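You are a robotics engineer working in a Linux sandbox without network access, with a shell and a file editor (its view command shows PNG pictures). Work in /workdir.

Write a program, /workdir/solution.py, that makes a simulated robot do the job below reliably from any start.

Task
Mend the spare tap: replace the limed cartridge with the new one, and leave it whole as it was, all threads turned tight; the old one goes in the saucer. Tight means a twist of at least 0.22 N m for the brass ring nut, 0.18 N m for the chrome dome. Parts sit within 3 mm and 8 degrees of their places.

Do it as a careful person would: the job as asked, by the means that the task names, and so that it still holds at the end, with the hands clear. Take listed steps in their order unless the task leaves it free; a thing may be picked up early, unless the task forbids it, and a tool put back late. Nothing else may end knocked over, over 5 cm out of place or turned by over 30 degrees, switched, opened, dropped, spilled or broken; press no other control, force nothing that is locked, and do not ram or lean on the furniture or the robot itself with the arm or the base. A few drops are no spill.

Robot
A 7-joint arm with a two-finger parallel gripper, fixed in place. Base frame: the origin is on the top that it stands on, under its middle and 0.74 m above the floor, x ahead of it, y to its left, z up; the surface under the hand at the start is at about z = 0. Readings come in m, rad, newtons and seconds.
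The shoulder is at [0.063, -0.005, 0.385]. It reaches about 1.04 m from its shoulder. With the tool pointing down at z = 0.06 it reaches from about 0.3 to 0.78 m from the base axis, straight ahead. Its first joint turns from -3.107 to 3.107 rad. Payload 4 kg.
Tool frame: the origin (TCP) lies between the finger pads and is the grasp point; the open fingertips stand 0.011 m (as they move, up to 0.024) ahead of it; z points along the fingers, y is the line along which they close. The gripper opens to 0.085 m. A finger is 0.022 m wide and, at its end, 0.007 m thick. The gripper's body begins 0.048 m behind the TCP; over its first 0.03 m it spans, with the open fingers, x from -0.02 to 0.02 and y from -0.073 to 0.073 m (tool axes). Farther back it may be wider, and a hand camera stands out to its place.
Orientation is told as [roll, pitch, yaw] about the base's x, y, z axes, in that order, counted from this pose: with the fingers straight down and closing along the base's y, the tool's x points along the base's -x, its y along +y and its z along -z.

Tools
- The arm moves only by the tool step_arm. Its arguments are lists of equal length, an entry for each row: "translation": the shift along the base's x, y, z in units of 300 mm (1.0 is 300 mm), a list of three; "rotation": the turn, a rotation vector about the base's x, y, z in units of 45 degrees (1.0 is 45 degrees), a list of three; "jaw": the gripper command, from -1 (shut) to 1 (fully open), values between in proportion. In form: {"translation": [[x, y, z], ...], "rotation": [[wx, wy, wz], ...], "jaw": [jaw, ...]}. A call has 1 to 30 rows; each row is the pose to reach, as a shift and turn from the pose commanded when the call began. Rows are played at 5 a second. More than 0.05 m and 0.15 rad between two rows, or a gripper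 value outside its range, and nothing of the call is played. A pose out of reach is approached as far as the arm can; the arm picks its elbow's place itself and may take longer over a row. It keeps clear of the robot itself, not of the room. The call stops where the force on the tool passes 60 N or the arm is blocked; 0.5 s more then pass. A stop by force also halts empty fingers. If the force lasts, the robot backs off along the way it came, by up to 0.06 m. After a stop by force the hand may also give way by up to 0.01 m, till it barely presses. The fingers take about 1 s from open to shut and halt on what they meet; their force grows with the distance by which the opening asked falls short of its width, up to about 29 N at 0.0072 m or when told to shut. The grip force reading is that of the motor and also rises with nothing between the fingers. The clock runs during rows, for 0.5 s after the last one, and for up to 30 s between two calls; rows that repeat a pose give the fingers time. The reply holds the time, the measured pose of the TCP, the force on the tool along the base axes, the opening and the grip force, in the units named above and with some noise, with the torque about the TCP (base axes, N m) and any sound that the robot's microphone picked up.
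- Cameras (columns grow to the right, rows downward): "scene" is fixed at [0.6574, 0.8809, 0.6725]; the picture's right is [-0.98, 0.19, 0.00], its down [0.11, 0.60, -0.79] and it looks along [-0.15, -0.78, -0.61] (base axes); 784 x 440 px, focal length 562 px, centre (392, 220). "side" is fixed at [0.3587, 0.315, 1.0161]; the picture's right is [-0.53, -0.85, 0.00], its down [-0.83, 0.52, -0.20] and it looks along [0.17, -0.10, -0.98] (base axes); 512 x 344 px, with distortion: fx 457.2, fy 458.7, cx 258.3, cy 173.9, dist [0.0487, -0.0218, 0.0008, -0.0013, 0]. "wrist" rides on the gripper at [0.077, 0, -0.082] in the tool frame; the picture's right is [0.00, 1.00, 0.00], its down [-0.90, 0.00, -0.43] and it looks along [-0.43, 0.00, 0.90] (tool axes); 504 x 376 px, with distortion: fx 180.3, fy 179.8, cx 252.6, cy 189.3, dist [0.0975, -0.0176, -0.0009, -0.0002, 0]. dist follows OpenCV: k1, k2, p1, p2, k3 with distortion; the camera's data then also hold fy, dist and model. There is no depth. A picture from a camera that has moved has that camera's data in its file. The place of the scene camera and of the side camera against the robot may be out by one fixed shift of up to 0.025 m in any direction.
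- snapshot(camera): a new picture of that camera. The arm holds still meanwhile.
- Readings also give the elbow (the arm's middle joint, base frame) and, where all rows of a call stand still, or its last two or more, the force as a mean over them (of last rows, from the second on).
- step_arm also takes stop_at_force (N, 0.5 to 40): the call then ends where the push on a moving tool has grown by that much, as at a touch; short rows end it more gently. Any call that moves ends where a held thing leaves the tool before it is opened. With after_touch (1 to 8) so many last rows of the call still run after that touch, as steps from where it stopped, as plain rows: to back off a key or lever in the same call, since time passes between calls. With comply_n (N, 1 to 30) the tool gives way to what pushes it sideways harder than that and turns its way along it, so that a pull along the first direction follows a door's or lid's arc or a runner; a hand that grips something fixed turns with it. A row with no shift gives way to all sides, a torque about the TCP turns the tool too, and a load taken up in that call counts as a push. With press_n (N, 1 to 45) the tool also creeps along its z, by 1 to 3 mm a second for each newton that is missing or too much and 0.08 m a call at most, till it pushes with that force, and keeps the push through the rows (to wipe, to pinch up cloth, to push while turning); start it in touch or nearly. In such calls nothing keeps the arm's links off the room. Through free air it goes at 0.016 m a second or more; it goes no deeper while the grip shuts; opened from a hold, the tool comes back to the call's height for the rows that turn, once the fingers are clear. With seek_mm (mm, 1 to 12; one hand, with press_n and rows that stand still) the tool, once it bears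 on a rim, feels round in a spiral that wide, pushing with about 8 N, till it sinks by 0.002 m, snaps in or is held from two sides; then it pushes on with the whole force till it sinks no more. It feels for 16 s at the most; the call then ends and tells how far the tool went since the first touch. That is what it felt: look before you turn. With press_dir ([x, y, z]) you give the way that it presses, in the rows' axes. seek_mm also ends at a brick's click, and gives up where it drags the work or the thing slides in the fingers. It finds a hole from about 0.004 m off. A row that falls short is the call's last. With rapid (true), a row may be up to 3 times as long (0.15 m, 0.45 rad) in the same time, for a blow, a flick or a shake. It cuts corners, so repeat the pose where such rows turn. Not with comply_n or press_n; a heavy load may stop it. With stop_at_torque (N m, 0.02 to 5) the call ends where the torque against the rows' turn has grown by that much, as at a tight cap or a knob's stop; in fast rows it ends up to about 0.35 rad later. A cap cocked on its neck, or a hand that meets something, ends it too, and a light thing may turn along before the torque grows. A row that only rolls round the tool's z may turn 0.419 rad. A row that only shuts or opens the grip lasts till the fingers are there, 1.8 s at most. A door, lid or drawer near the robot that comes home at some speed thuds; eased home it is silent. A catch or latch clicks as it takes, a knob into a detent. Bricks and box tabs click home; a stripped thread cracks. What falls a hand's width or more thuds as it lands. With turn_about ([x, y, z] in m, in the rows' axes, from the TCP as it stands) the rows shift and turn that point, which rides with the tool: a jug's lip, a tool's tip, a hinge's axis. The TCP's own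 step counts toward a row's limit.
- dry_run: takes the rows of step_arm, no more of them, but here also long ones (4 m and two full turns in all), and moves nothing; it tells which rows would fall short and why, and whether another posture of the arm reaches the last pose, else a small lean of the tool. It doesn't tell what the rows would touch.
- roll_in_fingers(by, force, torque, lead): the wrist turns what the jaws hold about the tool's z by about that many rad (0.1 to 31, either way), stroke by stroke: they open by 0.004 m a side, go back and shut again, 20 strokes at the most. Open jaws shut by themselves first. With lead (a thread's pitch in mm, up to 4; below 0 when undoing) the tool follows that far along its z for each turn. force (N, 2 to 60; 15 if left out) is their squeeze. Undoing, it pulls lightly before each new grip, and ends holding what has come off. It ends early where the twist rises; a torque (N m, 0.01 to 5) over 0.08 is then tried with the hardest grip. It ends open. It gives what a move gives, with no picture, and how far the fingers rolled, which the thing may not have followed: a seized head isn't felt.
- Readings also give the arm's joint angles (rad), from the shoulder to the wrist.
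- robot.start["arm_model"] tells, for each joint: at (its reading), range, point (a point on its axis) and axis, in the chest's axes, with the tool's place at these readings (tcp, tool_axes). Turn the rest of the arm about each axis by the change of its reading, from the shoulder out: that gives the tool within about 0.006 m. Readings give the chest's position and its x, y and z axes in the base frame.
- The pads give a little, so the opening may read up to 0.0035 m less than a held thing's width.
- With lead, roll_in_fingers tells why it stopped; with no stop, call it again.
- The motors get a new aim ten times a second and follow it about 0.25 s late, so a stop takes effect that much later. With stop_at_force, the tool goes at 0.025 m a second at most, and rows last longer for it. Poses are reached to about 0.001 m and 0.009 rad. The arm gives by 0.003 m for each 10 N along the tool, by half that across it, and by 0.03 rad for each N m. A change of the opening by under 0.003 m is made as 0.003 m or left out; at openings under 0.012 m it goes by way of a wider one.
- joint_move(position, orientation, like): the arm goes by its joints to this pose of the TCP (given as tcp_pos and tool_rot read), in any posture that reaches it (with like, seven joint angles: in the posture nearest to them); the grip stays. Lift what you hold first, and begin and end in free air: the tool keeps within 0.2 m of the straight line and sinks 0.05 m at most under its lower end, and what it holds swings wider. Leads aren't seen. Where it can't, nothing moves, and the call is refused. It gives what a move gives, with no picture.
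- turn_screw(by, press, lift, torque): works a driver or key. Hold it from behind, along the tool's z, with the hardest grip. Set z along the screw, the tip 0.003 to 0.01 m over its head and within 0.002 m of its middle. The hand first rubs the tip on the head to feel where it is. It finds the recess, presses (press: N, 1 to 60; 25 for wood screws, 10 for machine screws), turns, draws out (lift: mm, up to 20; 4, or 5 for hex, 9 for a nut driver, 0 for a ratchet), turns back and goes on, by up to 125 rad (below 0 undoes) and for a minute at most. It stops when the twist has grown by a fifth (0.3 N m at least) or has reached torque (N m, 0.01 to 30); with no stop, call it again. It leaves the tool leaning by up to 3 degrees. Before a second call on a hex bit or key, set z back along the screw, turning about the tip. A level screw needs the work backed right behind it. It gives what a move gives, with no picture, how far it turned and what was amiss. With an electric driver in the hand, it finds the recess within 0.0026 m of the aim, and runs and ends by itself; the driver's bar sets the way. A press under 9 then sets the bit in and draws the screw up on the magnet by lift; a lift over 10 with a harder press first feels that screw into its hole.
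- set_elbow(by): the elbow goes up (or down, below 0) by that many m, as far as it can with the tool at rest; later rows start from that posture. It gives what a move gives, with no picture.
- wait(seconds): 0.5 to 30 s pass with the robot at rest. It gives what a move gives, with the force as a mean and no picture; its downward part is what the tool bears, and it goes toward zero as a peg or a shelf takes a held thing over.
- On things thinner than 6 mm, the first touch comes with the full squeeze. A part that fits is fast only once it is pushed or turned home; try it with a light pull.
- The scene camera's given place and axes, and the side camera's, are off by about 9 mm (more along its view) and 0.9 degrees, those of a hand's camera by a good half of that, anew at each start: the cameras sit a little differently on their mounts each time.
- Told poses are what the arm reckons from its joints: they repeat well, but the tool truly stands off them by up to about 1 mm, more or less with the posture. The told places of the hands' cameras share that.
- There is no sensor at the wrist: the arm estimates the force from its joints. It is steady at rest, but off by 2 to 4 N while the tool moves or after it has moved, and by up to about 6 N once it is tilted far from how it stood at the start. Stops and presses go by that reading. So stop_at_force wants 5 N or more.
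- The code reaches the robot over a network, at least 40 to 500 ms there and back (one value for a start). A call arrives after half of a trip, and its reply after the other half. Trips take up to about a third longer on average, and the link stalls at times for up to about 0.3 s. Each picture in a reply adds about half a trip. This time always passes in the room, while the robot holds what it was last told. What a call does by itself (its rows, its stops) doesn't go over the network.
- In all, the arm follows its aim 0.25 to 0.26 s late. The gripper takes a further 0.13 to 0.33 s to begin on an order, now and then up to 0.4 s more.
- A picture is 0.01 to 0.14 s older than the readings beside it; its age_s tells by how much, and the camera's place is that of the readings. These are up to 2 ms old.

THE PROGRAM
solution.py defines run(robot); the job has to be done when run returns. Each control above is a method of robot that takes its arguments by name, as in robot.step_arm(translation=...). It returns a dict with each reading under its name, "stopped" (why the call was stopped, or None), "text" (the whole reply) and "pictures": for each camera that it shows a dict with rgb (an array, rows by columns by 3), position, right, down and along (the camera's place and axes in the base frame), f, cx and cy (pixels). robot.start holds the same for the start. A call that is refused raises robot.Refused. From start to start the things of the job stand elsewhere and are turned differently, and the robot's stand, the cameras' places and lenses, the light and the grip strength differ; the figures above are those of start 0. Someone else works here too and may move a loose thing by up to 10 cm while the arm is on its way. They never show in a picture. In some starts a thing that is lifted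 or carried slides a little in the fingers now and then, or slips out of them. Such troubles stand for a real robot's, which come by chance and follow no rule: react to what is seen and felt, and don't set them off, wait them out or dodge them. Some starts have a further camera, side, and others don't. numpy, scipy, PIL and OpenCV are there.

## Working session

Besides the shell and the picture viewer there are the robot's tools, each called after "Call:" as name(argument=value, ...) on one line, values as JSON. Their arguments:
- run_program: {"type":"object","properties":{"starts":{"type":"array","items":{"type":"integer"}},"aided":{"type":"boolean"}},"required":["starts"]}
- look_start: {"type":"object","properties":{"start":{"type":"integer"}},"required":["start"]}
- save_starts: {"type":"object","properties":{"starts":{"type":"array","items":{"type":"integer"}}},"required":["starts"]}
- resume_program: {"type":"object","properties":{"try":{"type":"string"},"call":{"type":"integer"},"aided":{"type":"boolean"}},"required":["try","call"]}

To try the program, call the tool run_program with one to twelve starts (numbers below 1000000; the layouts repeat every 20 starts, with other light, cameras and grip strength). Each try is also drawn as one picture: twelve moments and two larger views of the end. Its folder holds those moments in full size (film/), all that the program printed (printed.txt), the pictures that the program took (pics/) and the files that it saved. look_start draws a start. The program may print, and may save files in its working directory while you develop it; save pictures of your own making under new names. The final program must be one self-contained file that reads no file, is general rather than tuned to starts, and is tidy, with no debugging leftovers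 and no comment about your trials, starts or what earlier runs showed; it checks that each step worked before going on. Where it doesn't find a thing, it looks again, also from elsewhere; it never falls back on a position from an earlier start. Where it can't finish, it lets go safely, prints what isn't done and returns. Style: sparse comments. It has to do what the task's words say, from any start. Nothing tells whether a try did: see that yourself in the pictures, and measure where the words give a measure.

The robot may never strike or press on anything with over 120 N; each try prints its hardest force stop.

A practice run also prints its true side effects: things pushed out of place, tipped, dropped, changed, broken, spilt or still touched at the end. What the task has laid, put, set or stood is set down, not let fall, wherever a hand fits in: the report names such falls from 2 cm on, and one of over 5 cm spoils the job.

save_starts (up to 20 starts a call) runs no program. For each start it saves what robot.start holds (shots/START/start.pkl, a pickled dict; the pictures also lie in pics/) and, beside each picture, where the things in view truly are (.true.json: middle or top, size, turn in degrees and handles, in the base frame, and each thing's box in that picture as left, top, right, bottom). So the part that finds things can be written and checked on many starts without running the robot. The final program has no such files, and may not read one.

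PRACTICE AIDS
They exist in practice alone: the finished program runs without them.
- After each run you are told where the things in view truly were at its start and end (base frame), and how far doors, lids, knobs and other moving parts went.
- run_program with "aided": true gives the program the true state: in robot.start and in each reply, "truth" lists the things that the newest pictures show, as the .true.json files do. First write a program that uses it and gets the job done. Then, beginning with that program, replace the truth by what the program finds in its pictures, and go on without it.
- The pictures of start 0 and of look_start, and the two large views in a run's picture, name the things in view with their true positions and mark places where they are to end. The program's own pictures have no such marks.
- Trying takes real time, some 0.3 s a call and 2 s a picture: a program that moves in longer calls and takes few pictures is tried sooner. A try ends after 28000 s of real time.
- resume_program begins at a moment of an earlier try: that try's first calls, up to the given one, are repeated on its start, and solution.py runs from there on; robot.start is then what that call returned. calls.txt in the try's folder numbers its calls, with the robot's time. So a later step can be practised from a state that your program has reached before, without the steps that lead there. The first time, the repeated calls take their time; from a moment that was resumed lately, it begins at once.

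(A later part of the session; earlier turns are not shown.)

```bash
cd /workdir; awk '/> discard/,/\. 256 /' runs/032_start72/log.txt | cut -c1-200 | head -90;  grep -c "left the tool" runs/030_*/printed.txt; grep -c "> park ( 1.57" runs/030_*/log.txt
```

```text
 > discard ( old cartridge)
  > take ( old cartridge 0.5500)
   > find_tap ()
    > fit_board ( P(0.5974 0.2794 0.0000 y-22.1 t0) 0.0100)
     . 233 step_arm  t 418.5 [0.335, 0.213, 0.2404] F [0.0, -0.5, -0.3] Tz -0.08 gap 0.0729 q7 0.023 el -0.00 
     . 234 step_arm  t 420.5 [0.5358, 0.2467, 0.2398] F [0.0, -0.1, 1.5] Tz 0.01 gap 0.0729 q7 0.049 el 0.01 
     pic 30
     fit (0.8606 P(0.5970 0.2791 0.0000 y-22.1 t0))
    < fit_board (P(0.5970 0.2791 0.0000 y-22.1 t0) [0.1451 0.3587 0.3752 0.4269]) cpu 0.1
   < find_tap P(0.5788 0.2868 0.0000 y-22.1 t0) cpu 0.1
   > grasp ( old cartridge G(0.5776 0.2838 0.1822 h1.19 l0.55 o0.034 b0.00))
    > close_on ( old cartridge G(0.5776 0.2838 0.1822 h1.19 l0.55 o0.034 b0.00) 0.0380)
     . 236 step_arm  t 423.0 [0.5777, 0.283, 0.2348] F [0.4, 0.0, 1.2] Tz -0.06 gap 0.0339 q7 1.044 el -0.15 
     . 237 step_arm {'stop_at_force': 8.0} t 424.4 [0.5774, 0.2832, 0.2197] F [0.6, 0.3, 1.5] Tz -0.01 gap 0.0339 q7 1.052 el -0.15 
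     . 238 step_arm  t 425.4 [0.578, 0.2844, 0.2202] F [0.7, 0.1, 1.7] Tz -0.05 gap 0.0339 q7 1.051 el -0.15 
     . 239 step_arm  t 426.4 [0.5778, 0.2833, 0.2197] F [0.5, 0.3, 1.1] Tz -0.11 gap 0.0339 q7 1.052 el -0.15 
     . 240 step_arm {'stop_at_force': 6.0} t 428.7 [0.5775, 0.2835, 0.1819] F [-0.6, 0.9, 1.8] Tz -0.03 gap 0.0339 q7 1.075 el -0.16 
     . 241 step_arm  t 430.6 [0.5775, 0.2835, 0.182] F [-0.6, 0.9, 1.7] Tz -0.03 gap 0.0094 q7 1.075 el -0.16 
   > lift ()
    TRUTH held limed cartridge ([0.577, 0.287, 0.148], 158.0, 0)
    . 242 step_arm  t 432.9 [0.5774, 0.2834, 0.1912] F [0.4, 0.4, 1.2] Tz -0.07 gap 0.0094 q7 1.068 el -0.16 
    TRUTH held limed cartridge ([0.578, 0.287, 0.18], 158.0, 0)
    . 243 step_arm {'stop_at_force': 9} t 436.9 [0.5776, 0.2835, 0.2221] F [-0.2, 1.6, 0.5] Tz -0.27 gap 0.0094 q7 1.044 el -0.15 
    TRUTH held limed cartridge ([0.578, 0.287, 0.192], 158.0, 0)
    . 244 step_arm  t 438.0 [0.5773, 0.2838, 0.235] F [-0.2, 1.1, 0.3] Tz -0.29 gap 0.009 q7 1.033 el -0.15 
  > find_saucer ( 0.5500)
   TRUTH held limed cartridge ([0.578, 0.287, 0.207], 158.0, 0)
   . 245 step_arm  t 439.0 [0.5774, 0.2833, 0.2494] F [-1.1, 0.0, 1.7] Tz -0.31 gap 0.009 q7 1.021 el -0.14 
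   TRUTH held limed cartridge ([0.618, 0.314, 0.207], 119.0, 0)
   . 246 step_arm  t 441.0 [0.6155, 0.3109, 0.2502] F [-0.7, 0.2, -0.5] Tz -0.09 gap 0.009 q7 0.246 el 0.01 
   pic 31
   fit (1.0810 P(0.7739 0.4018 0.0000 y0.0 t0))
  < find_saucer  cpu 0.1
  > set_down ( [0.7739 0.4018 0.005 ] 0.5145 0.5500)
   > bring ( [0.7739 0.4018 0.005 ] 0.5145 0.5500 0.0700)
    TRUTH held limed cartridge ([0.755, 0.445, 0.031], 157.0, 78)
    . 248 step_arm  t 443.2 [0.7707, 0.3992, 0.2347] F [-1.4, -0.9, 1.2] Tz -0.15 gap 0.0 q7 0.14 el 0.02 heard: thud // stopped in row 6: the held thing left the tool; the commanded pose is now the m
 PRINT put the old cartridge in the saucer: the move was stopped (left the tool)
  TRUTH held limed cartridge ([0.757, 0.438, 0.028], 154.0, 79)
  pic 32
 > let_go ()
  . 250 step_arm  t 445.0 [0.7705, 0.3991, 0.2347] F [-1.3, -0.9, 1.2] Tz -0.13 gap 0.016 q7 0.14 el 0.02 
  . 251 step_arm  t 446.2 [0.7705, 0.3993, 0.2376] F [0.0, -0.8, -0.1] Tz -0.08 gap 0.016 q7 0.138 el 0.02 
  . 252 step_arm  t 448.5 [0.5502, 0.2752, 0.3307] F [0.5, 0.4, 1.4] Tz 0.02 gap 0.016 q7 0.098 el 0.02 
  . 253 joint_move  t 449.7 [0.5509, 0.275, 0.3298] F [0.0, 0.2, 0.6] Tz -0.03 gap 0.016 q7 0.037 el 0.00 
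 > discard ( old cartridge)
  > saucer_is_filled ()
   > find_saucer ()
    . 254 step_arm  t 451.6 [0.6151, 0.3121, 0.2504] F [-0.5, 0.8, 0.9] Tz -0.2 gap 0.016 q7 0.063 el -0.00 
    pic 33
    fit (1.0428 P(0.7740 0.4018 0.0000 y0.0 t0))
   < find_saucer  cpu 0.1
  < saucer_is_filled True cpu 0.1
 > put_on ( new cartridge)
  > find_tap ()
   > fit_board ( P(0.5970 0.2791 0.0000 y-22.1 t0) 0.0100)
    . 256 step_arm  t 453.7 [0.5346, 0.2471, 0.2402] F [0.9, 0.6, 1.6] Tz -0.02 gap 0.016 q7 0.035 el 0.00 
runs/030_start12/printed.txt:2
runs/030_start18/printed.txt:0
runs/030_start21/printed.txt:1
runs/030_start3/printed.txt:2
runs/030_start36/printed.txt:2
runs/030_start45/printed.txt:1
runs/030_start59/printed.txt:0
runs/030_start7/printed.txt:0
runs/030_start12/log.txt:3
runs/030_start18/log.txt:2
runs/030_start21/log.txt:0
runs/030_start3/log.txt:6
runs/030_start36/log.txt:2
runs/030_start45/log.txt:7
runs/030_start59/log.txt:0
runs/030_start7/log.txt:1
```

```bash
cd /workdir; for s in 12 21 3 36 45; do echo == $s; grep -n -E "left the tool; |> park|> close_on|> toss|> lift" runs/030_start$s/log.txt | grep -B2 "left the tool" | sed -E 's/F \[.*gap/gap/' | cut -c1-170; done; awk '/\. 457 /,/\. 467 /' runs/032_start72/log.txt | cut -c1-200;  awk '/\. 541 /,/\. 545 /' runs/032_start72/log.txt | cut -c1-200
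```

```text
== 12
381:   > close_on ( lever G(0.4272 0.3779 0.0240 h0.90 l0.00 o0.067 b0.00) 0.0380)
386:  > lift ()
390:   . 205 step_arm  t 535.8 [0.4275, 0.3782, 0.2361] gap 0.0265 q7 0.075 el -0.01 heard: thud // stopped in row 7: the held thing left the tool; the commanded pose is 
--
979:   > park ( 1.5708)
980:    > parking ( lever (G(-0.0158 -0.0009 0.0388 h0.00 l1.12 o0.067 b0.00) G(-0.0518 -0.0009 0.0562 h0.00 l1.12 o0.067 b0.00)) 0.3996)
985:      . 551 step_arm  t 1530.4 [0.3902, 0.1974, 0.2352] gap 0.0313 q7 0.222 el 0.06 heard: thud // stopped in row 15: the held thing left the tool; the commanded pose
== 21
574:   > close_on ( lever G(0.7316 0.0675 0.0282 h6.49 l0.30 o0.045 b0.00) 0.2350)
581:   > lift ()
585:    . 360 step_arm  t 1100.3 [0.7312, 0.0675, 0.2213] gap 0.0 q7 0.192 el -0.00 stopped in row 5: the held thing left the tool; the commanded pose is now the measured
== 3
160:   > close_on ( lever G(0.3823 0.2023 0.0240 h0.57 l0.00 o0.067 b0.00) 0.0380)
166:  > lift ()
170:   . 87 step_arm  t 197.3 [0.3821, 0.2023, 0.2353] gap 0.0084 q7 -0.202 el -0.05 stopped in row 7: the held thing left the tool; the commanded pose is now the measure
--
443:   > close_on ( lever G(0.4224 0.2428 0.0240 h0.59 l0.00 o0.067 b0.00) 0.0380)
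451:  > lift ()
455:   . 260 step_arm  t 734.0 [0.4229, 0.243, 0.2358] gap 0.0307 q7 -0.03 el -0.01 stopped in row 7: the held thing left the tool; the commanded pose is now the measured
== 36
227:   > close_on ( lever G(0.4363 0.3246 0.0240 h2.50 l0.00 o0.067 b0.00) 0.0380)
233:  > lift ()
237:   . 128 step_arm  t 270.1 [0.4363, 0.3245, 0.232] gap 0.0224 q7 1.412 el -0.10 stopped in row 6: the held thing left the tool; the commanded pose is now the measured
--
463:   > park ( 0.0000 (G(0.0000 0.0000 0.0470 h0.00 l0.00 o0.045 b0.00) G(-0.0000 -0.0402 0.0395 h0.00 l0.00 o0.045 b0.87)))
464:    > parking ( lever (G(0.0508 0.0118 0.0283 h0.00 l0.55 o0.032 b0.00) G(0.0299 0.0118 0.0624 h0.00 l0.55 o0.032 b0.00) G(0.0000 0.0000 0.0470 h0.00 l0.00 o0.045 b0.
469:      . 273 step_arm  t 721.2 [0.2682, 0.2598, 0.2355] gap 0.0 q7 1.627 el -0.25 heard: thud // stopped in row 13: the held thing left the tool; the commanded pose is
== 45
998:   > close_on ( lever G(0.2651 0.5909 0.0284 h-3.48 l-0.45 o0.062 b0.00) 0.2350)
1003:   > lift ()
1007:    . 545 step_arm  t 1521.3 [0.2643, 0.5901, 0.2009] gap 0.014 q7 1.197 el 0.07 hardest press of base, trunk or arm so far: 40 N // stops so far: 3 // stopped in ro
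      . 457 step_arm {'stop_at_force': 8.0} t 1138.1 [0.3477, 0.3718, 0.0885] F [-0.1, 0.6, 1.1] Tz -0.14 gap 0.0378 q7 -0.241 el 0.03 
      pic 72
      < fit_resting (1.0372 P(0.3827 0.4739 0.0244 y8.0 t176)) cpu 17.8
      < fit_resting (0.3440 P(0.4128 0.5206 0.0170 y-81.2 t90)) cpu 4.8
     < examine lever cpu 22.8
    > rearrange ( lever)
     > easiest ( lever ((G(0.3987 0.4831 0.0284 h0.54 l-0.45 o0.062 b0.00)) (G(0.4006 0.4695 0.0284 h-0.26 l-0.45 o0.062 b0.00))))
     < easiest (0.0460 (G(0.4006 0.4695 0.0284 h-0.26 l-0.45 o0.062 b0.00))) cpu 0.0
     > close_on ( lever G(0.4006 0.4695 0.0284 h-0.26 l-0.45 o0.062 b0.00) 0.2350)
      . 459 step_arm  t 1162.6 [0.3478, 0.3714, 0.2352] F [1.4, 1.5, 0.1] Tz -0.18 gap 0.062 q7 -0.288 el 0.03 
      . 460 step_arm  t 1164.8 [0.4009, 0.4695, 0.2346] F [1.1, -1.1, 1.8] Tz -0.26 gap 0.062 q7 -0.826 el -0.04 
      . 461 step_arm {'stop_at_force': 6.0} t 1173.9 [0.4009, 0.4693, 0.0286] F [1.6, 1.0, 0.7] Tz -0.12 gap 0.062 q7 -0.679 el -0.05 
      . 462 step_arm  t 1175.7 [0.4009, 0.4692, 0.0287] F [1.5, 1.0, 0.9] Tz -0.13 gap 0.0421 q7 -0.679 el -0.05 
     > lift ()
      TRUTH held chrome lever ([0.419, 0.479, 0.02], -172.0, 176)
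      . 463 step_arm  t 1178.1 [0.4003, 0.4696, 0.0369] F [2.3, 1.3, -0.7] Tz -0.05 gap 0.0421 q7 -0.684 el -0.05 
      TRUTH held chrome lever ([0.42, 0.479, 0.219], -172.0, 176)
      . 464 step_arm  t 1179.9 [0.401, 0.4694, 0.2353] F [1.6, 0.1, -0.5] Tz 0.02 gap 0.0421 q7 -0.822 el -0.04 
     > park ( 1.5708)
      > parking ( lever (G(-0.0161 -0.0001 0.0393 h0.00 l1.12 o0.067 b0.00) G(-0.0522 -0.0001 0.0567 h0.00 l1.12 o0.067 b0.00)) 0.4026)
      < parking ([0.5788 0.5274 0.    ] 0.7965) cpu 0.1
      > set_down ( [0.5788 0.5274 0.    ] 0.7965 1.1208)
       > bring ( [0.5788 0.5274 0.    ] 0.7965 1.1208 0.0700)
        TRUTH held chrome lever ([0.415, 0.463, 0.322], -169.0, 151)
        . 465 step_arm  t 1181.8 [0.3901, 0.4548, 0.3302] F [0.9, -1.2, -1.2] Tz -0.11 gap 0.0421 q7 -1.019 el 0.05 
        TRUTH held chrome lever ([0.535, 0.461, 0.012], -114.0, 176)
        . 466 step_arm  t 1183.6 [0.4359, 0.4163, 0.3306] F [0.8, 1.7, 1.4] Tz -0.11 gap 0.0187 q7 -0.223 el 0.03 heard: thud // stopped in row 7: the held thing left the tool; the commanded pose is n
 PRINT fit the lever: the move was stopped (left the tool)
  pic 73
 > let_go ()
  . 468 step_arm  t 1185.6 [0.4358, 0.4164, 0.3304] F [0.9, 1.8, 1.4] Tz -0.11 gap 0.0347 q7 -0.225 el 0.03 
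  . 469 step_arm  t 1186.8 [0.4357, 0.4164, 0.3343] F [1.3, 1.0, 1.1] Tz -0.2 gap 0.0347 q7 -0.227 el 0.03 
  . 470 step_arm  t 1187.8 [0.4357, 0.4164, 0.3342] F [1.3, 0.9, 1.0] Tz -0.21 gap 0.0347 q7 -0.227 el 0.03 
  . 471 joint_move  t 1189.3 [0.4364, 0.4164, 0.3352] F [0.7, -0.6, 2.5] Tz -0.13 gap 0.0347 q7 0.007 el -0.01 
 > put_on ( lever)
  > find_tap ()
   > fit_board ( P(0.5969 0.2796 0.0000 y-22.5 t0) 0.0100)
    . 472 step_arm  t 1191.3 [0.5344, 0.2463, 0.2389] F [1.8, 0.4, 0.4] Tz -0.18 gap 0.0347 q7 0.047 el 0.01 
    pic 74
    fit (0.8265 P(0.5972 0.2800 0.0000 y-22.9 t0))
   < fit_board (P(0.5972 0.2800 0.0000 y-22.9 t0) [0.1692 0.3506 0.3822 0.4497]) cpu 0.1
  < find_tap P(0.5791 0.2879 0.0000 y-22.9 t0) cpu 0.1
  > take ( lever)
   > fetch ( lever)
    > search ( lever)
     . 474 step_arm  t 1193.5 [0.5341, 0.2473, 0.4296] F [2.1, 0.6, 0.2] Tz -0.09 gap 0.0347 q7 0.03 el 0.00 
     . 475 step_arm  t 1194.5 [0.5512, 0.2722, 0.4284] F [1.9, 0.0, -0.1] Tz -0.08 gap 0.0347 q7 0.003 el 0.00 
     . 476 joint_move  t 1195.8 [0.552, 0.2724, 0.4303] F [0.9, -0.6, 0.5] Tz -0.06 gap 0.0347 q7 0.103 el 0.03 
     . 477 step_arm  t 1196.8 [0.5534, 0.2723, 0.4292] F [2.0, -0.6, 0.9] Tz -0.08 gap 0.0347 q7 0.11 el 0.03 
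     pic 75
     . 479 step_arm  t 1201.2 [0.5527, 0.272, 0.4301] F [0.8, 0.4, 0.0] Tz -0.11 gap 0.0347 q7 2.058 el -0.02 
     pic 76
     . 481 joint_move  t 1207.8 [0.5521, 0.2726, 0.4294] F [1.6, 0.0, 1.4] Tz 0.01 gap 0.0347 q7 0.108 el 0.03 
     . 482 step_arm  t 1212.0 [0.5526, 0.2722, 0.4305] F [0.2, 0.2, -0.9] Tz -0.18 gap 0.0347 q7 -1.852 el 0.07 
     pic 77
     > examine ( [0.4508 0.0628 0.    ])
      . 484 step_arm  t 1214.6 [0.3496, 0.1238, 0.236] F [0.6, -1.0, -0.2] Tz -0.11 gap 0.0347 q7 -1.456 el 0.07 
      . 485 step_arm {'stop_at_force': 8.0} t 1221.3 [0.3494, 0.1239, 0.0899] F [1.0, 1.4, -0.2] Tz -0.09 gap 0.0347 q7 -1.052 el 0.04 
      pic 78
      . 487 step_arm  t 1223.0 [0.3498, 0.1239, 0.2356] F [0.7, 0.3, 0.3] Tz -0.16 gap 0.0347 q7 -1.442 el 0.07 
      . 488 step_arm  t 1226.7 [0.4106, 0.1212, 0.2352] F [1.8, 0.4, -0.4] Tz -0.17 gap 0.0347 q7 0.157 el 0.03 
      . 489 step_arm {'stop_at_force': 8.0} t 1233.3 [0.4102, 0.1213, 0.0894] F [1.2, 1.0, 1.3] Tz -0.06 gap 0.0347 q7 0.262 el 0.02 
      pic 79
      . 491 step_arm  t 1235.1 [0.4102, 0.1213, 0.2359] F [1.5, 0.5, 1.4] Tz -0.2 gap 0.0347 q7 0.168 el 0.03 
      . 492 step_arm  t 1236.7 [0.431, -0.0066, 0.2358] F [1.7, -0.9, 1.5] Tz -0.15 gap 0.0347 q7 0.229 el 0.04 
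      . 493 step_arm {'stop_at_force': 8.0} t 1243.3 [0.4306, -0.006, 0.0895] F [1.4, -1.8, 1.9] Tz 0.01 gap 0.0347 q7 0.382 el 0.03 
      pic 80
      < fit_resting (0.3696 P(0.4133 0.0329 0.0205 y164.6 t90)) cpu 18.3
      < fit_resting (0.2624 P(0.4028 0.0470 0.0000 y1.9 t0)) cpu 4.7
     > examine ( [0.5228 0.4428 0.    ])
      . 495 step_arm  t 1267.9 [0.4307, -0.0063, 0.2356] F [1.5, 0.2, 0.5] Tz -0.12 gap 0.0347 q7 0.239 el 0.04 
      . 496 step_arm  t 1271.3 [0.4045, 0.436, 0.2356] F [1.5, -1.7, -0.1] Tz -0.1 gap 0.0347 q7 -1.415 el 0.08 
      . 497 step_arm {'stop_at_force': 8.0} t 1278.0 [0.4045, 0.4352, 0.0897] F [2.4, -0.2, 0.2] Tz -0.06 gap 0.0347 q7 -1.325 el 0.08 
      pic 81
      . 499 step_arm  t 1279.7 [0.4048, 0.4352, 0.2362] F [1.5, 0.2, -0.1] Tz -0.19 gap 0.0347 q7 -1.414 el 0.08 
      . 500 step_arm  t 1283.3 [0.4557, 0.4678, 0.2353] F [1.1, -2.6, 1.9] Tz -0.12 gap 0.0347 q7 0.126 el 0.01 
      . 501 step_arm {'stop_at_force': 8.0} t 1290.0 [0.4556, 0.4677, 0.0892] F [2.1, 0.9, 2.0] Tz -0.17 gap 0.0347 q7 0.148 el 0.01 
      pic 82
      . 503 step_arm  t 1291.9 [0.4563, 0.4677, 0.2363] F [0.1, 0.9, 1.3] Tz -0.11 gap 0.0347 q7 0.126 el 0.01 
      . 504 step_arm  t 1293.7 [0.5987, 0.3594, 0.2356] F [0.0, 1.0, 1.4] Tz -0.15 gap 0.0347 q7 0.073 el 0.02 
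      . 505 step_arm {'stop_at_force': 8.0} t 1296.6 [0.5983, 0.3594, 0.1841] F [2.3, -0.1, 2.6] Tz -0.02 gap 0.0347 q7 0.093 el 0.02 
      pic 83
      < fit_resting (1.2580 P(0.5197 0.4266 0.0244 y65.7 t176)) cpu 19.7
      < fit_resting (0.3990 P(0.5134 0.4145 0.0170 y70.0 t90)) cpu 4.9
     < examine lever cpu 24.6
    > rearrange ( lever)
     > easiest ( lever ((G(0.5204 0.4450 0.0284 h1.55 l-0.45 o0.062 b0.00)) (G(0.5330 0.4394 0.0284 h0.75 l-0.45 o0.062 b0.00))))
     < easiest (-4.1201 (G(0.5204 0.4450 0.0284 h1.55 l-0.45 o0.062 b0.00))) cpu 0.0
     > easiest ( lever ((G(0.5257 0.4326 0.0284 h0.75 l-0.45 o0.062 b0.00)) (G(0.5200 0.4273 0.0260 h0.75 l0.00 o0.062 b0.00)) (G(0.5164 0.4240 0.0282 h0.75 l0.30 o0.062 b0.00)) (G(0.5129 0.4207 0.028
     < easiest (0.0542 (G(0.5200 0.4273 0.0260 h1.15 l0.00 o0.062 b0.00))) cpu 0.0
     > easiest ( lever ((G(0.5200 0.4273 0.0498 h-1.65 l0.00 o0.000 b0.00) G(0.5109 0.4663 0.0498 h-1.65 l0.00 o0.000 b0.00)) (G(0.5200 0.4273 0.0498 h-1.35 l0.00 o0.000 b0.00) G(0.5109 0.4663 0.0498 
     < easiest (0.0466 (G(0.5200 0.4273 0.0498 h0.75 l0.00 o0.000 b0.00) G(0.5109 0.4663 0.0498 h0.75 l0.00 o0.000 b0.00))) cpu 0.0
     > close_on ( lever G(0.5200 0.4273 0.0260 h1.15 l0.00 o0.062 b0.00) 0.2350)
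      . 507 step_arm  t 1322.0 [0.5989, 0.359, 0.2359] F [2.0, 0.1, -0.8] Tz -0.07 gap 0.062 q7 0.084 el 0.02 
      . 508 step_arm  t 1323.8 [0.5198, 0.4276, 0.236] F [2.5, -0.2, 2.4] Tz -0.12 gap 0.062 q7 0.424 el 0.00 
      . 509 step_arm {'stop_at_force': 6.0} t 1332.9 [0.5204, 0.4267, 0.0265] F [2.7, -0.7, 0.3] Tz -0.17 gap 0.062 q7 0.438 el 0.01 
      . 510 step_arm  t 1333.9 [0.5198, 0.4281, 0.0267] F [2.8, -0.6, 0.5] Tz -0.25 gap 0.062 q7 0.436 el 0.01 
      . 511 step_arm  t 1334.9 [0.5204, 0.4268, 0.0264] F [2.4, -0.1, 0.8] Tz -0.26 gap 0.062 q7 0.438 el 0.01 
      . 512 step_arm  t 1336.7 [0.5204, 0.4268, 0.0266] F [2.0, -0.5, 1.4] Tz -0.27 gap 0.0421 q7 0.438 el 0.01 
     > lift ()
      TRUTH held chrome lever ([0.535, 0.46, 0.021], -114.0, 176)
      . 513 step_arm  t 1339.1 [0.5201, 0.4263, 0.0355] F [1.7, -0.5, -1.3] Tz -0.01 gap 0.0421 q7 0.438 el 0.01 
      TRUTH held chrome lever ([0.535, 0.461, 0.221], -114.0, 176)
      . 514 step_arm  t 1340.9 [0.5197, 0.4266, 0.2358] F [0.8, -1.1, 0.4] Tz -0.07 gap 0.0421 q7 0.419 el 0.00 
     > park ( 0.0000 (G(0.0163 -0.0069 0.0284 h-0.40 l-0.45 o0.062 b0.00)))
      > parking ( lever (G(-0.0003 -0.0006 0.0266 h0.00 l0.00 o0.067 b0.00) G(-0.0003 -0.0006 0.0666 h0.00 l0.00 o0.067 b0.00) G(0.0163 -0.0069 0.0284 h-0.40 l-0.45 o0.062 b0.00)) 0.0070)
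      < parking ([0.3891 0.3379 0.    ] 1.2032) cpu 0.6
      > set_down ( [0.3891 0.3379 0.    ] 1.2032 0.0000)
       > bring ( [0.3891 0.3379 0.    ] 1.2032 0.0000 0.0700)
        TRUTH held chrome lever ([0.402, 0.372, 0.221], -110.0, 176)
        . 515 step_arm  t 1343.1 [0.3891, 0.3371, 0.2358] F [1.8, 0.1, 1.2] Tz -0.23 gap 0.0421 q7 0.435 el 0.00 
        > see_foot ()
        < see_foot 0.2087 cpu 0.0
        TRUTH held chrome lever ([0.403, 0.372, 0.082], -111.0, 176)
        . 516 step_arm  t 1344.7 [0.3897, 0.3372, 0.097] F [1.3, -0.4, -1.1] Tz -0.23 gap 0.0421 q7 0.435 el -0.00 
       < bring 0.0266 cpu 0.0
       TRUTH held chrome lever ([0.403, 0.372, 0.012], -111.0, 176)
       . 517 step_arm {'stop_at_force': 6.0} t 1348.5 [0.3897, 0.337, 0.0266] F [0.6, 0.6, 1.4] Tz -0.06 gap 0.0421 q7 0.431 el -0.00 stopped in row 3: the force on the tool changed by as much as was 
       . 518 step_arm {'stop_at_force': 6.0} t 1349.5 [0.3898, 0.3372, 0.0266] F [0.1, -0.2, 1.8] Tz -0.01 gap 0.0421 q7 0.433 el -0.00 stopped in row 1: the force on the tool changed by as much as wa
       > see_foot ()
       < see_foot -0.0000 cpu 0.0
       > release ()
        . 519 step_arm  t 1351.3 [0.3898, 0.3372, 0.0265] F [0.5, 0.2, 1.3] Tz 0.0 gap 0.0671 q7 0.433 el -0.00 
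        . 520 step_arm  t 1352.3 [0.3896, 0.3368, 0.0293] F [0.4, 0.1, 0.5] Tz -0.16 gap 0.0671 q7 0.433 el -0.00 
        . 521 step_arm  t 1354.0 [0.3894, 0.3371, 0.0694] F [0.9, -0.5, -0.3] Tz -0.18 gap 0.0671 q7 0.428 el -0.00 
      < set_down True cpu 0.0
    > search ( lever)
     > examine ( [0.3894 0.3379 0.    ])
      . 522 step_arm  t 1355.8 [0.3899, 0.3371, 0.2355] F [0.3, -0.7, 1.1] Tz -0.07 gap 0.0671 q7 0.41 el -0.01 
      . 523 step_arm  t 1359.8 [0.2713, 0.3265, 0.2355] F [1.3, -1.4, 2.6] Tz -0.09 gap 0.0671 q7 -1.454 el 0.07 
      . 524 step_arm {'stop_at_force': 8.0} t 1366.4 [0.2714, 0.326, 0.0886] F [0.0, 0.1, 0.7] Tz -0.05 gap 0.0671 q7 -1.23 el 0.06 
      pic 84
      . 526 step_arm  t 1368.2 [0.2709, 0.3263, 0.2348] F [-0.6, 0.2, 1.5] Tz -0.23 gap 0.0671 q7 -1.442 el 0.07 
      . 527 step_arm  t 1371.6 [0.3563, 0.3611, 0.2344] F [1.1, -2.0, 1.7] Tz -0.14 gap 0.0671 q7 0.194 el 0.01 
      . 528 step_arm  t 1375.0 [0.4349, 0.3932, 0.235] F [1.3, -0.1, 1.1] Tz -0.1 gap 0.0671 q7 1.696 el -0.06 
      . 529 step_arm {'stop_at_force': 8.0} t 1381.6 [0.4345, 0.3931, 0.0885] F [0.9, -0.4, 1.5] Tz -0.27 gap 0.0671 q7 1.623 el -0.06 
      pic 85
      . 531 step_arm  t 1383.4 [0.4347, 0.3929, 0.2356] F [1.3, -0.6, 0.4] Tz -0.14 gap 0.0671 q7 1.698 el -0.06 
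      . 532 step_arm  t 1387.6 [0.4147, 0.2702, 0.2351] F [2.8, 0.4, 0.6] Tz -0.25 gap 0.0671 q7 0.082 el 0.02 
      . 533 step_arm {'stop_at_force': 8.0} t 1394.3 [0.4144, 0.2706, 0.0894] F [1.8, 1.1, 1.0] Tz -0.11 gap 0.0671 q7 0.122 el 0.02 
      pic 86
      < fit_resting (1.0249 P(0.3896 0.3367 0.0244 y69.2 t176)) cpu 17.9
      < fit_resting (0.3835 P(0.3829 0.3237 0.0170 y72.1 t90)) cpu 4.5
     < examine lever cpu 22.5
    > rearrange ( lever)
     > easiest ( lever ((G(0.3892 0.3552 0.0284 h1.61 l-0.45 o0.062 b0.00)) (G(0.4021 0.3503 0.0284 h0.81 l-0.45 o0.062 b0.00))))
     < easiest (0.0552 (G(0.4021 0.3503 0.0284 h0.81 l-0.45 o0.062 b0.00))) cpu 0.0
     > close_on ( lever G(0.4021 0.3503 0.0284 h0.81 l-0.45 o0.062 b0.00) 0.2350)
      . 535 step_arm  t 1418.2 [0.4146, 0.2704, 0.2354] F [1.4, 0.6, 0.2] Tz -0.01 gap 0.062 q7 0.086 el 0.02 
      . 536 step_arm  t 1419.8 [0.4019, 0.3499, 0.235] F [0.5, 0.7, 1.7] Tz -0.11 gap 0.062 q7 0.07 el 0.02 
      . 537 step_arm {'stop_at_force': 6.0} t 1428.9 [0.4023, 0.3496, 0.0286] F [3.8, -0.5, 2.7] Tz -0.18 gap 0.062 q7 0.079 el 0.02 
< truncated lines 184-511 >
...': 8.0} t 1506.2 [0.4304, -0.0058, 0.089] F [1.5, 0.0, 0.8] Tz -0.16 gap 0.016 q7 0.407 el 0.03 
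      pic 95
      < fit_resting (0.4148 P(0.4159 0.0967 0.0205 y-143.4 t90)) cpu 17.4
      < fit_resting (0.2205 P(0.3776 0.0617 0.0170 y-42.6 t90)) cpu 4.5
     > examine ( [0.7148 0.4708 0.    ])
      . 578 step_arm  t 1529.2 [0.4306, -0.0058, 0.2351] F [0.9, 1.1, 0.3] Tz -0.21 gap 0.016 q7 0.229 el 0.04 
      . 579 step_arm  t 1532.4 [0.5521, 0.4485, 0.2347] F [1.7, -2.2, 0.2] Tz -0.08 gap 0.016 q7 -1.478 el 0.06 
      . 580 step_arm {'stop_at_force': 8.0} t 1535.3 [0.5521, 0.4481, 0.1843] F [0.8, -1.1, 1.7] Tz -0.03 gap 0.016 q7 -1.457 el 0.06 
      pic 96
      . 582 step_arm  t 1536.7 [0.5523, 0.4484, 0.2448] F [1.5, -1.0, 1.9] Tz -0.17 gap 0.016 q7 -1.487 el 0.06 
      . 583 step_arm  t 1540.9 [0.5194, 0.4742, 0.2446] F [1.6, 0.9, 0.1] Tz -0.11 gap 0.016 q7 0.421 el 0.02 
      pic 97
      . 585 step_arm  t 1543.7 [0.6569, 0.2836, 0.2446] F [-0.3, -0.2, 0.5] Tz -0.1 gap 0.016 q7 -0.195 el 0.04 
      pic 98
      < fit_resting (1.5085 P(0.7125 0.4577 0.0000 y126.3 t0)) cpu 20.0
      < fit_resting (0.5433 P(0.6919 0.4555 0.0170 y4.6 t90)) cpu 4.9
     < examine lever cpu 25.0
    > inspect ( lever)
    < inspect False cpu 0.0
    > rearrange ( lever)
     > easiest ( lever ())
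     < easiest (-9.0000 None) cpu 0.0
     > easiest ( lever ((G(0.7107 0.4654 0.0284 h1.80 l-0.45 o0.062 b0.00)) (G(0.7125 0.4577 0.0260 h1.80 l0.00 o0.062 b0.00)) (G(0.7137 0.4528 0.0282 h1.80 l0.30 o0.062 b0.00)) (G(0.7148 0.4480 0.028
     < easiest (-4.1181 (G(0.6996 0.4654 0.0266 h5.75 l0.80 o0.062 b0.00))) cpu 0.0
     > easiest ( lever ((G(0.7125 0.4577 0.0548 h-1.79 l0.00 o0.000 b0.00) G(0.6763 0.4748 0.0548 h-1.79 l0.00 o0.000 b0.00)) (G(0.7125 0.4577 0.0548 h-1.49 l0.00 o0.000 b0.00) G(0.6763 0.4748 0.0548 
     < easiest (-4.2131 (G(0.7125 0.4577 0.0548 h0.61 l0.00 o0.000 b0.00) G(0.6763 0.4748 0.0548 h0.61 l0.00 o0.000 b0.00))) cpu 0.0
     > close_on ( lever G(0.6996 0.4654 0.0266 h5.75 l0.80 o0.062 b0.00) 0.2350)
      . 587 step_arm  t 1569.9 [0.5684, 0.2413, 0.3299] F [-0.3, -1.5, 0.8] Tz -0.06 gap 0.0616 q7 -0.166 el 0.05 
      . 588 step_arm  t 1571.7 [0.5153, 0.3311, 0.3301] F [1.2, 0.3, -1.1] Tz -0.21 gap 0.0616 q7 0.133 el 0.03 
      . 589 joint_move  t 1573.1 [0.5153, 0.3305, 0.3303] F [1.6, 1.0, -1.7] Tz -0.04 gap 0.0616 q7 0.023 el 0.00 
      . 590 step_arm  t 1575.3 [0.699, 0.4652, 0.235] F [-0.5, -0.8, 0.2] Tz -0.13 gap 0.0616 q7 0.058 el -0.01 
      . 591 step_arm  t 1578.4 [0.6994, 0.465, 0.235] F [-0.2, -0.7, -1.6] Tz -0.09 gap 0.0616 q7 -1.386 el 0.14 
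      . 592 step_arm {'stop_at_force': 6.0} t 1586.2 [0.6979, 0.4636, 0.0615] F [0.6, -1.7, 0.1] Tz 0.06 gap 0.0616 q7 -1.581 el 0.12 out of reach, approached as far as the arm can: row 6 (row 6: join
 PRINT fit the lever: the move was stopped (out of reach)
  pic 99
 > let_go ()
  . 594 step_arm  t 1587.7 [0.6978, 0.4635, 0.0614] F [0.8, -1.9, 0.0] Tz 0.06 gap 0.0616 q7 -1.581 el 0.12 
  . 595 step_arm  t 1588.9 [0.6971, 0.4638, 0.0652] F [0.8, -2.4, 0.5] Tz 0.06 gap 0.0616 q7 -1.557 el 0.13 
  . 596 step_arm  t 1590.7 [0.6979, 0.4631, 0.2351] F [0.5, -1.5, -0.9] Tz -0.12 gap 0.0616 q7 -1.36 el 0.15 
  . 597 step_arm  t 1593.3 [0.5148, 0.3303, 0.3304] F [1.7, -0.3, 1.8] Tz -0.06 gap 0.0616 q7 -0.744 el 0.12 
  . 598 joint_move  t 1596.3 [0.5156, 0.3306, 0.3297] F [0.0, 0.6, 0.4] Tz -0.09 gap 0.0616 q7 0.021 el -0.00 
 > put_on ( lever)
  > find_tap ()
   > fit_board ( P(0.5968 0.2795 0.0000 y-22.2 t0) 0.0100)
    . 599 step_arm  t 1597.7 [0.5341, 0.2467, 0.3301] F [1.3, 0.1, 1.7] Tz -0.27 gap 0.0616 q7 0.038 el 0.00 
    . 600 step_arm {'stop_at_force': 8.0} t 1602.1 [0.5339, 0.2466, 0.24] F [2.0, -0.2, 0.4] Tz -0.23 gap 0.0616 q7 0.042 el 0.01 
    pic 100
    fit (0.8480 P(0.5973 0.2799 0.0000 y-22.4 t0))
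   < fit_board (P(0.5973 0.2799 0.0000 y-22.4 t0) [0.1681 0.3614 0.3795 0.4528]) cpu 0.1
  < find_tap P(0.5791 0.2876 0.0000 y-22.4 t0) cpu 0.1
  > take ( lever)
   > fetch ( lever)
    > search ( lever)
     > examine ( [0.7125 0.4577 0.    ])
      . 602 step_arm  t 1605.7 [0.5498, 0.437, 0.2356] F [0.3, -0.4, 0.9] Tz -0.2 gap 0.0616 q7 -1.525 el 0.04 
      . 603 step_arm {'stop_at_force': 8.0} t 1608.5 [0.5491, 0.437, 0.184] F [1.8, -0.6, 1.6] Tz -0.15 gap 0.0616 q7 -1.51 el 0.05 
      pic 101
      . 605 step_arm  t 1609.9 [0.5494, 0.4365, 0.2352] F [1.4, 1.5, 0.6] Tz -0.12 gap 0.0616 q7 -1.525 el 0.04 
      . 606 step_arm  t 1614.1 [0.5479, 0.4483, 0.2359] F [0.3, -0.2, -1.0] Tz -0.09 gap 0.0616 q7 0.396 el -0.00 
      . 607 step_arm {'stop_at_force': 8.0} t 1617.0 [0.5487, 0.4485, 0.1845] F [1.7, 0.5, 1.9] Tz -0.16 gap 0.0616 q7 0.394 el -0.00 
      pic 102
      . 609 step_arm  t 1618.4 [0.5482, 0.4482, 0.2353] F [1.0, -0.7, 0.5] Tz -0.19 gap 0.0616 q7 0.394 el -0.00 
      . 610 step_arm  t 1621.0 [0.6488, 0.306, 0.2349] F [0.4, -0.7, 0.8] Tz -0.12 gap 0.0616 q7 -0.311 el 0.02 
      . 611 step_arm {'stop_at_force': 8.0} t 1623.8 [0.6484, 0.3061, 0.1844] F [2.3, 0.0, 0.2] Tz -0.18 gap 0.0616 q7 -0.305 el 0.02 
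      pic 103
      < fit_resting (1.4678 P(0.7123 0.4578 0.0000 y126.2 t0)) cpu 19.9
      < fit_resting (0.5334 P(0.6902 0.4593 0.0170 y-2.8 t90)) cpu 5.0
     < examine lever cpu 25.1
    > inspect ( lever)
    < inspect False cpu 0.0
    > rearrange ( lever)
     > easiest ( lever ())
     < easiest (-9.0000 None) cpu 0.0
     > easiest ( lever ((G(0.7105 0.4655 0.0284 h1.80 l-0.45 o0.062 b0.00)) (G(0.7123 0.4578 0.0260 h1.80 l0.00 o0.062 b0.00)) (G(0.7135 0.4529 0.0282 h1.80 l0.30 o0.062 b0.00)) (G(0.7146 0.4481 0.028
     < easiest (-4.1394 (G(0.7146 0.4481 0.0282 h1.80 l0.55 o0.062 b0.00))) cpu 0.0
     > easiest ( lever ((G(0.7123 0.4578 0.0548 h-1.79 l0.00 o0.000 b0.00) G(0.6762 0.4749 0.0548 h-1.79 l0.00 o0.000 b0.00)) (G(0.7123 0.4578 0.0548 h-1.49 l0.00 o0.000 b0.00) G(0.6762 0.4749 0.0548 
     < easiest (-4.2138 (G(0.7123 0.4578 0.0548 h0.61 l0.00 o0.000 b0.00) G(0.6762 0.4749 0.0548 h0.61 l0.00 o0.000 b0.00))) cpu 0.0
     > close_on ( lever G(0.7146 0.4481 0.0282 h1.80 l0.55 o0.062 b0.00) 0.2350)
      . 613 step_arm  t 1649.7 [0.6485, 0.3062, 0.2354] F [0.5, -0.4, 1.3] Tz -0.17 gap 0.0616 q7 -0.312 el 0.02 
      . 614 step_arm  t 1651.3 [0.5587, 0.2592, 0.3311] F [1.7, 0.5, 1.3] Tz 0.0 gap 0.0616 q7 -0.29 el 0.02 
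      . 615 step_arm  t 1652.9 [0.524, 0.3167, 0.3306] F [2.3, -1.4, -0.1] Tz -0.1 gap 0.0616 q7 0.044 el 0.01 
      . 616 joint_move  t 1653.7 [0.5246, 0.3176, 0.3294] F [2.4, -0.9, 0.4] Tz -0.19 gap 0.0616 q7 0.042 el 0.01 
      . 617 step_arm  t 1656.5 [0.524, 0.3175, 0.3302] F [1.8, 0.3, -0.4] Tz -0.09 gap 0.0616 q7 1.108 el -0.03 
      . 618 step_arm  t 1659.3 [0.6882, 0.4306, 0.2477] F [2.1, 0.3, 1.4] Tz -0.05 gap 0.0616 q7 1.325 el -0.08 out of reach, approached as far as the arm can: row 7 (row 7: joint 4 at its end (1 is a
 PRINT fit the lever: the move was stopped (out of reach)
  pic 104
 > let_go ()
  . 620 step_arm  t 1660.7 [0.6882, 0.4304, 0.2477] F [2.1, 0.3, 1.2] Tz -0.05 gap 0.0616 q7 1.325 el -0.08 
  . 621 step_arm  t 1661.7 [0.6879, 0.4301, 0.2505] F [2.2, -0.3, 0.4] Tz -0.06 gap 0.0616 q7 1.323 el -0.08 
  . 622 step_arm  t 1664.2 [0.524, 0.3167, 0.3303] F [1.8, -0.2, 0.9] Tz -0.08 gap 0.0616 q7 1.114 el -0.03 
  . 623 joint_move  t 1668.1 [0.5238, 0.3181, 0.3302] F [1.5, 0.3, 0.0] Tz -0.16 gap 0.0616 q7 0.033 el 0.00 
 > put_on ( lever)
  > find_tap ()
   > fit_board ( P(0.5973 0.2799 0.0000 y-22.4 t0) 0.0100)
    . 624 step_arm  t 1669.3 [0.5356, 0.247, 0.3297] F [1.4, 1.1, 1.1] Tz -0.08 gap 0.0616 q7 0.049 el 0.01 
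    . 625 step_arm {'stop_at_force': 8.0} t 1673.7 [0.5356, 0.2472, 0.2397] F [1.4, -0.4, 1.7] Tz -0.05 gap 0.0616 q7 0.054 el 0.01 
    pic 105
    fit (0.8515 P(0.5969 0.2790 0.0000 y-22.4 t0))
   < fit_board (P(0.5969 0.2790 0.0000 y-22.4 t0) [0.1899 0.386  0.3888 0.4335]) cpu 0.1
  < find_tap P(0.5787 0.2867 0.0000 y-22.4 t0) cpu 0.1
  > take ( lever)
   > fetch ( lever)
    > search ( lever)
     > examine ( [0.7123 0.4578 0.    ])
      . 627 step_arm  t 1677.2 [0.5488, 0.4363, 0.2345] F [-0.4, -1.1, 0.4] Tz -0.14 gap 0.0616 q7 -1.517 el 0.05 
      . 628 step_arm {'stop_at_force': 8.0} t 1680.0 [0.5502, 0.4367, 0.1838] F [1.3, -1.1, 2.0] Tz -0.07 gap 0.0616 q7 -1.501 el 0.05 
      pic 106
      . 630 step_arm  t 1681.4 [0.5501, 0.4367, 0.2349] F [2.2, -0.5, -0.6] Tz -0.23 gap 0.0616 q7 -1.508 el 0.05 
      . 631 step_arm  t 1685.7 [0.5484, 0.4483, 0.2349] F [1.0, -0.6, -0.4] Tz -0.14 gap 0.0616 q7 0.403 el -0.00 
      . 632 step_arm {'stop_at_force': 8.0} t 1688.6 [0.5487, 0.4486, 0.1835] F [0.2, 0.7, 2.6] Tz -0.19 gap 0.0616 q7 0.4 el -0.00 
      pic 107
      . 634 step_arm  t 1690.0 [0.5487, 0.4487, 0.2348] F [1.0, -0.5, 1.2] Tz -0.09 gap 0.0616 q7 0.4 el -0.01 
      . 635 step_arm  t 1692.6 [0.6494, 0.3056, 0.2351] F [0.8, 0.0, 1.3] Tz -0.13 gap 0.0616 q7 -0.295 el 0.02 
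      . 636 step_arm {'stop_at_force': 8.0} t 1695.4 [0.6491, 0.3058, 0.1841] F [2.1, -0.7, 2.0] Tz -0.16 gap 0.0616 q7 -0.286 el 0.02 
      pic 108
      < fit_resting (1.4655 P(0.7122 0.4580 0.0000 y126.2 t0)) cpu 18.1
      < fit_resting (0.5503 P(0.6913 0.4548 0.0170 y4.7 t90)) cpu 4.6
     < examine lever cpu 22.9
    > inspect ( lever)
    < inspect False cpu 0.0
    > rearrange ( lever)
     > easiest ( lever ())
     < easiest (-9.0000 None) cpu 0.0
     > easiest ( lever ((G(0.7104 0.4657 0.0284 h1.80 l-0.45 o0.062 b0.00)) (G(0.7122 0.4580 0.0260 h1.80 l0.00 o0.062 b0.00)) (G(0.7134 0.4531 0.0282 h1.80 l0.30 o0.062 b0.00)) (G(0.7145 0.4483 0.028
     < easiest (-4.1432 (G(0.7054 0.4621 0.0284 h2.60 l-0.45 o0.062 b0.00))) cpu 0.0
     > easiest ( lever ((G(0.7122 0.4580 0.0548 h-1.79 l0.00 o0.000 b0.00) G(0.6761 0.4751 0.0548 h-1.79 l0.00 o0.000 b0.00)) (G(0.7122 0.4580 0.0548 h-1.49 l0.00 o0.000 b0.00) G(0.6761 0.4751 0.0548 
     < easiest (-4.2152 (G(0.7122 0.4580 0.0548 h0.61 l0.00 o0.000 b0.00) G(0.6761 0.4751 0.0548 h0.61 l0.00 o0.000 b0.00))) cpu 0.0
     > close_on ( lever G(0.7054 0.4621 0.0284 h2.60 l-0.45 o0.062 b0.00) 0.2350)
      . 638 step_arm  t 1719.1 [0.6494, 0.3058, 0.2354] F [1.5, -0.4, 2.1] Tz -0.18 gap 0.0616 q7 -0.297 el 0.02 
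      . 639 step_arm  t 1720.8 [0.5594, 0.2593, 0.3298] F [2.4, 0.3, 0.7] Tz -0.23 gap 0.0616 q7 -0.288 el 0.02 
      . 640 step_arm  t 1722.6 [0.5181, 0.3269, 0.3302] F [1.5, 0.0, -0.9] Tz -0.28 gap 0.0616 q7 0.063 el 0.01 
      . 641 joint_move  t 1723.4 [0.5181, 0.3267, 0.3301] F [1.5, 0.0, -0.8] Tz -0.28 gap 0.0616 q7 0.061 el 0.01 
      . 642 step_arm  t 1727.4 [0.5176, 0.3269, 0.3299] F [2.4, -1.2, 1.2] Tz -0.18 gap 0.0616 q7 1.817 el -0.05 
      . 643 step_arm  t 1729.8 [0.6771, 0.4425, 0.2481] F [0.7, -1.8, 1.2] Tz -0.07 gap 0.0616 q7 1.873 el 0.06 out of reach, approached as far as the arm can: row 7 (row 7: joint 4 at its end (1 is a
 PRINT fit the lever: the move was stopped (out of reach)
  pic 109
 > let_go ()
  . 645 step_arm  t 1731.2 [0.6771, 0.4426, 0.2484] F [0.7, -1.8, 1.3] Tz -0.07 gap 0.0616 q7 1.873 el 0.05 
  . 646 step_arm  t 1732.4 [0.6771, 0.4424, 0.251] F [1.5, -1.7, 0.9] Tz -0.14 gap 0.0616 q7 1.874 el 0.05 
  . 647 step_arm  t 1735.0 [0.5173, 0.3271, 0.3305] F [1.2, 0.7, 1.4] Tz -0.04 gap 0.0616 q7 1.827 el -0.05 
  . 648 joint_move  t 1741.0 [0.517, 0.3274, 0.33] F [2.0, 0.7, 1.4] Tz -0.18 gap 0.0616 q7 0.03 el 0.00 
 > put_on ( lever)
  > find_tap ()
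   > fit_board ( P(0.5969 0.2790 0.0000 y-22.4 t0) 0.0100)
    . 649 step_arm  t 1742.5 [0.5351, 0.2461, 0.3299] F [1.4, -0.6, -1.3] Tz -0.2 gap 0.0616 q7 0.051 el 0.01 
    . 650 step_arm {'stop_at_force': 8.0} t 1746.9 [0.5353, 0.2469, 0.2397] F [0.4, -0.6, 2.0] Tz -0.13 gap 0.0616 q7 0.056 el 0.01 
    pic 110
    fit (0.8659 P(0.5972 0.2800 0.0000 y-22.5 t0))
   < fit_board (P(0.5972 0.2800 0.0000 y-22.5 t0) [0.1733 0.3568 0.3899 0.4473]) cpu 0.1
  < find_tap P(0.5790 0.2878 0.0000 y-22.5 t0) cpu 0.1
  > take ( lever)
   > fetch ( lever)
    > search ( lever)
     > examine ( [0.7122 0.458  0.    ])
      . 652 step_arm  t 1750.4 [0.5498, 0.4374, 0.2349] F [0.2, 0.1, 1.4] Tz -0.17 gap 0.0616 q7 -1.524 el 0.05 
      . 653 step_arm {'stop_at_force': 8.0} t 1753.2 [0.5496, 0.4374, 0.1842] F [0.1, -1.0, 0.7] Tz 0.0 gap 0.0616 q7 -1.508 el 0.05 
      pic 111
      . 655 step_arm  t 1754.7 [0.5499, 0.4375, 0.2353] F [1.3, -0.1, 2.4] Tz 0.01 gap 0.0616 q7 -1.525 el 0.05 
      . 656 step_arm  t 1758.9 [0.5488, 0.4492, 0.2346] F [2.2, -2.3, 1.2] Tz -0.06 gap 0.0616 q7 0.391 el -0.01 
      . 657 step_arm {'stop_at_force': 8.0} t 1761.7 [0.5487, 0.4488, 0.1841] F [0.8, -1.7, 2.1] Tz -0.09 gap 0.0616 q7 0.403 el -0.00 
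      pic 112
      . 659 step_arm  t 1763.1 [0.549, 0.4485, 0.2352] F [-0.3, -0.3, -0.6] Tz -0.16 gap 0.0616 q7 0.401 el -0.01 
      . 660 step_arm  t 1765.7 [0.6488, 0.3065, 0.2347] F [1.9, 0.1, 0.5] Tz -0.15 gap 0.0616 q7 -0.312 el 0.02 
      . 661 step_arm {'stop_at_force': 8.0} t 1768.5 [0.6489, 0.3068, 0.1837] F [1.6, -1.2, 0.8] Tz -0.05 gap 0.0616 q7 -0.305 el 0.02 
      pic 113
      < fit_resting (1.4592 P(0.7126 0.4574 0.0000 y126.1 t0)) cpu 17.6
      < fit_resting (0.5340 P(0.6919 0.4549 0.0170 y4.9 t90)) cpu 4.6
     < examine lever cpu 22.2
    > inspect ( lever)
    < inspect False cpu 0.0
    > rearrange ( lever)
     > easiest ( lever ())
     < easiest (-9.0000 None) cpu 0.0
     > easiest ( lever ((G(0.7108 0.4651 0.0284 h1.80 l-0.45 o0.062 b0.00)) (G(0.7126 0.4574 0.0260 h1.80 l0.00 o0.062 b0.00)) (G(0.7138 0.4525 0.0282 h1.80 l0.30 o0.062 b0.00)) (G(0.7149 0.4477 0.028
     < easiest (-4.1510 (G(0.7041 0.4625 0.0282 h5.74 l0.55 o0.062 b0.00))) cpu 0.0
     > easiest ( lever ((G(0.7126 0.4574 0.0548 h-1.79 l0.00 o0.000 b0.00) G(0.6765 0.4745 0.0548 h-1.79 l0.00 o0.000 b0.00)) (G(0.7126 0.4574 0.0548 h-1.49 l0.00 o0.000 b0.00) G(0.6765 0.4745 0.0548 
     < easiest (-4.2161 (G(0.7126 0.4574 0.0548 h0.61 l0.00 o0.000 b0.00) G(0.6765 0.4745 0.0548 h0.61 l0.00 o0.000 b0.00))) cpu 0.0
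     > close_on ( lever G(0.7041 0.4625 0.0282 h5.74 l0.55 o0.062 b0.00) 0.2350)
      . 663 step_arm  t 1791.6 [0.6488, 0.3064, 0.2351] F [1.7, -1.4, 1.0] Tz -0.14 gap 0.0616 q7 -0.314 el 0.02 
      . 664 step_arm  t 1794.1 [0.6991, 0.4502, 0.2346] F [1.1, -1.8, -0.3] Tz -0.08 gap 0.0616 q7 -1.244 el 0.08 out of reach, approached as far as the arm can: row 7 (row 7: joint 4 at its end (1 is
 PRINT fit the lever: the move was stopped (out of reach)
  pic 114
 > let_go ()
  . 666 step_arm  t 1795.4 [0.6991, 0.45, 0.2345] F [0.9, -1.7, 0.0] Tz -0.06 gap 0.0616 q7 -1.244 el 0.08 
  . 667 step_arm  t 1796.7 [0.6992, 0.4499, 0.2382] F [0.4, -1.1, -0.9] Tz -0.17 gap 0.0616 q7 -1.243 el 0.08 
  . 668 step_arm  t 1799.3 [0.5196, 0.3235, 0.3305] F [1.9, -0.1, 1.0] Tz -0.19 gap 0.0616 q7 -0.826 el 0.08 
  . 669 joint_move  t 1802.5 [0.5205, 0.3237, 0.3303] F [1.4, -0.7, -0.3] Tz -0.25 gap 0.0616 q7 0.019 el 0.00 
 PRINT Not done: fit the lever; see that the old cartridge is still in the saucer
```

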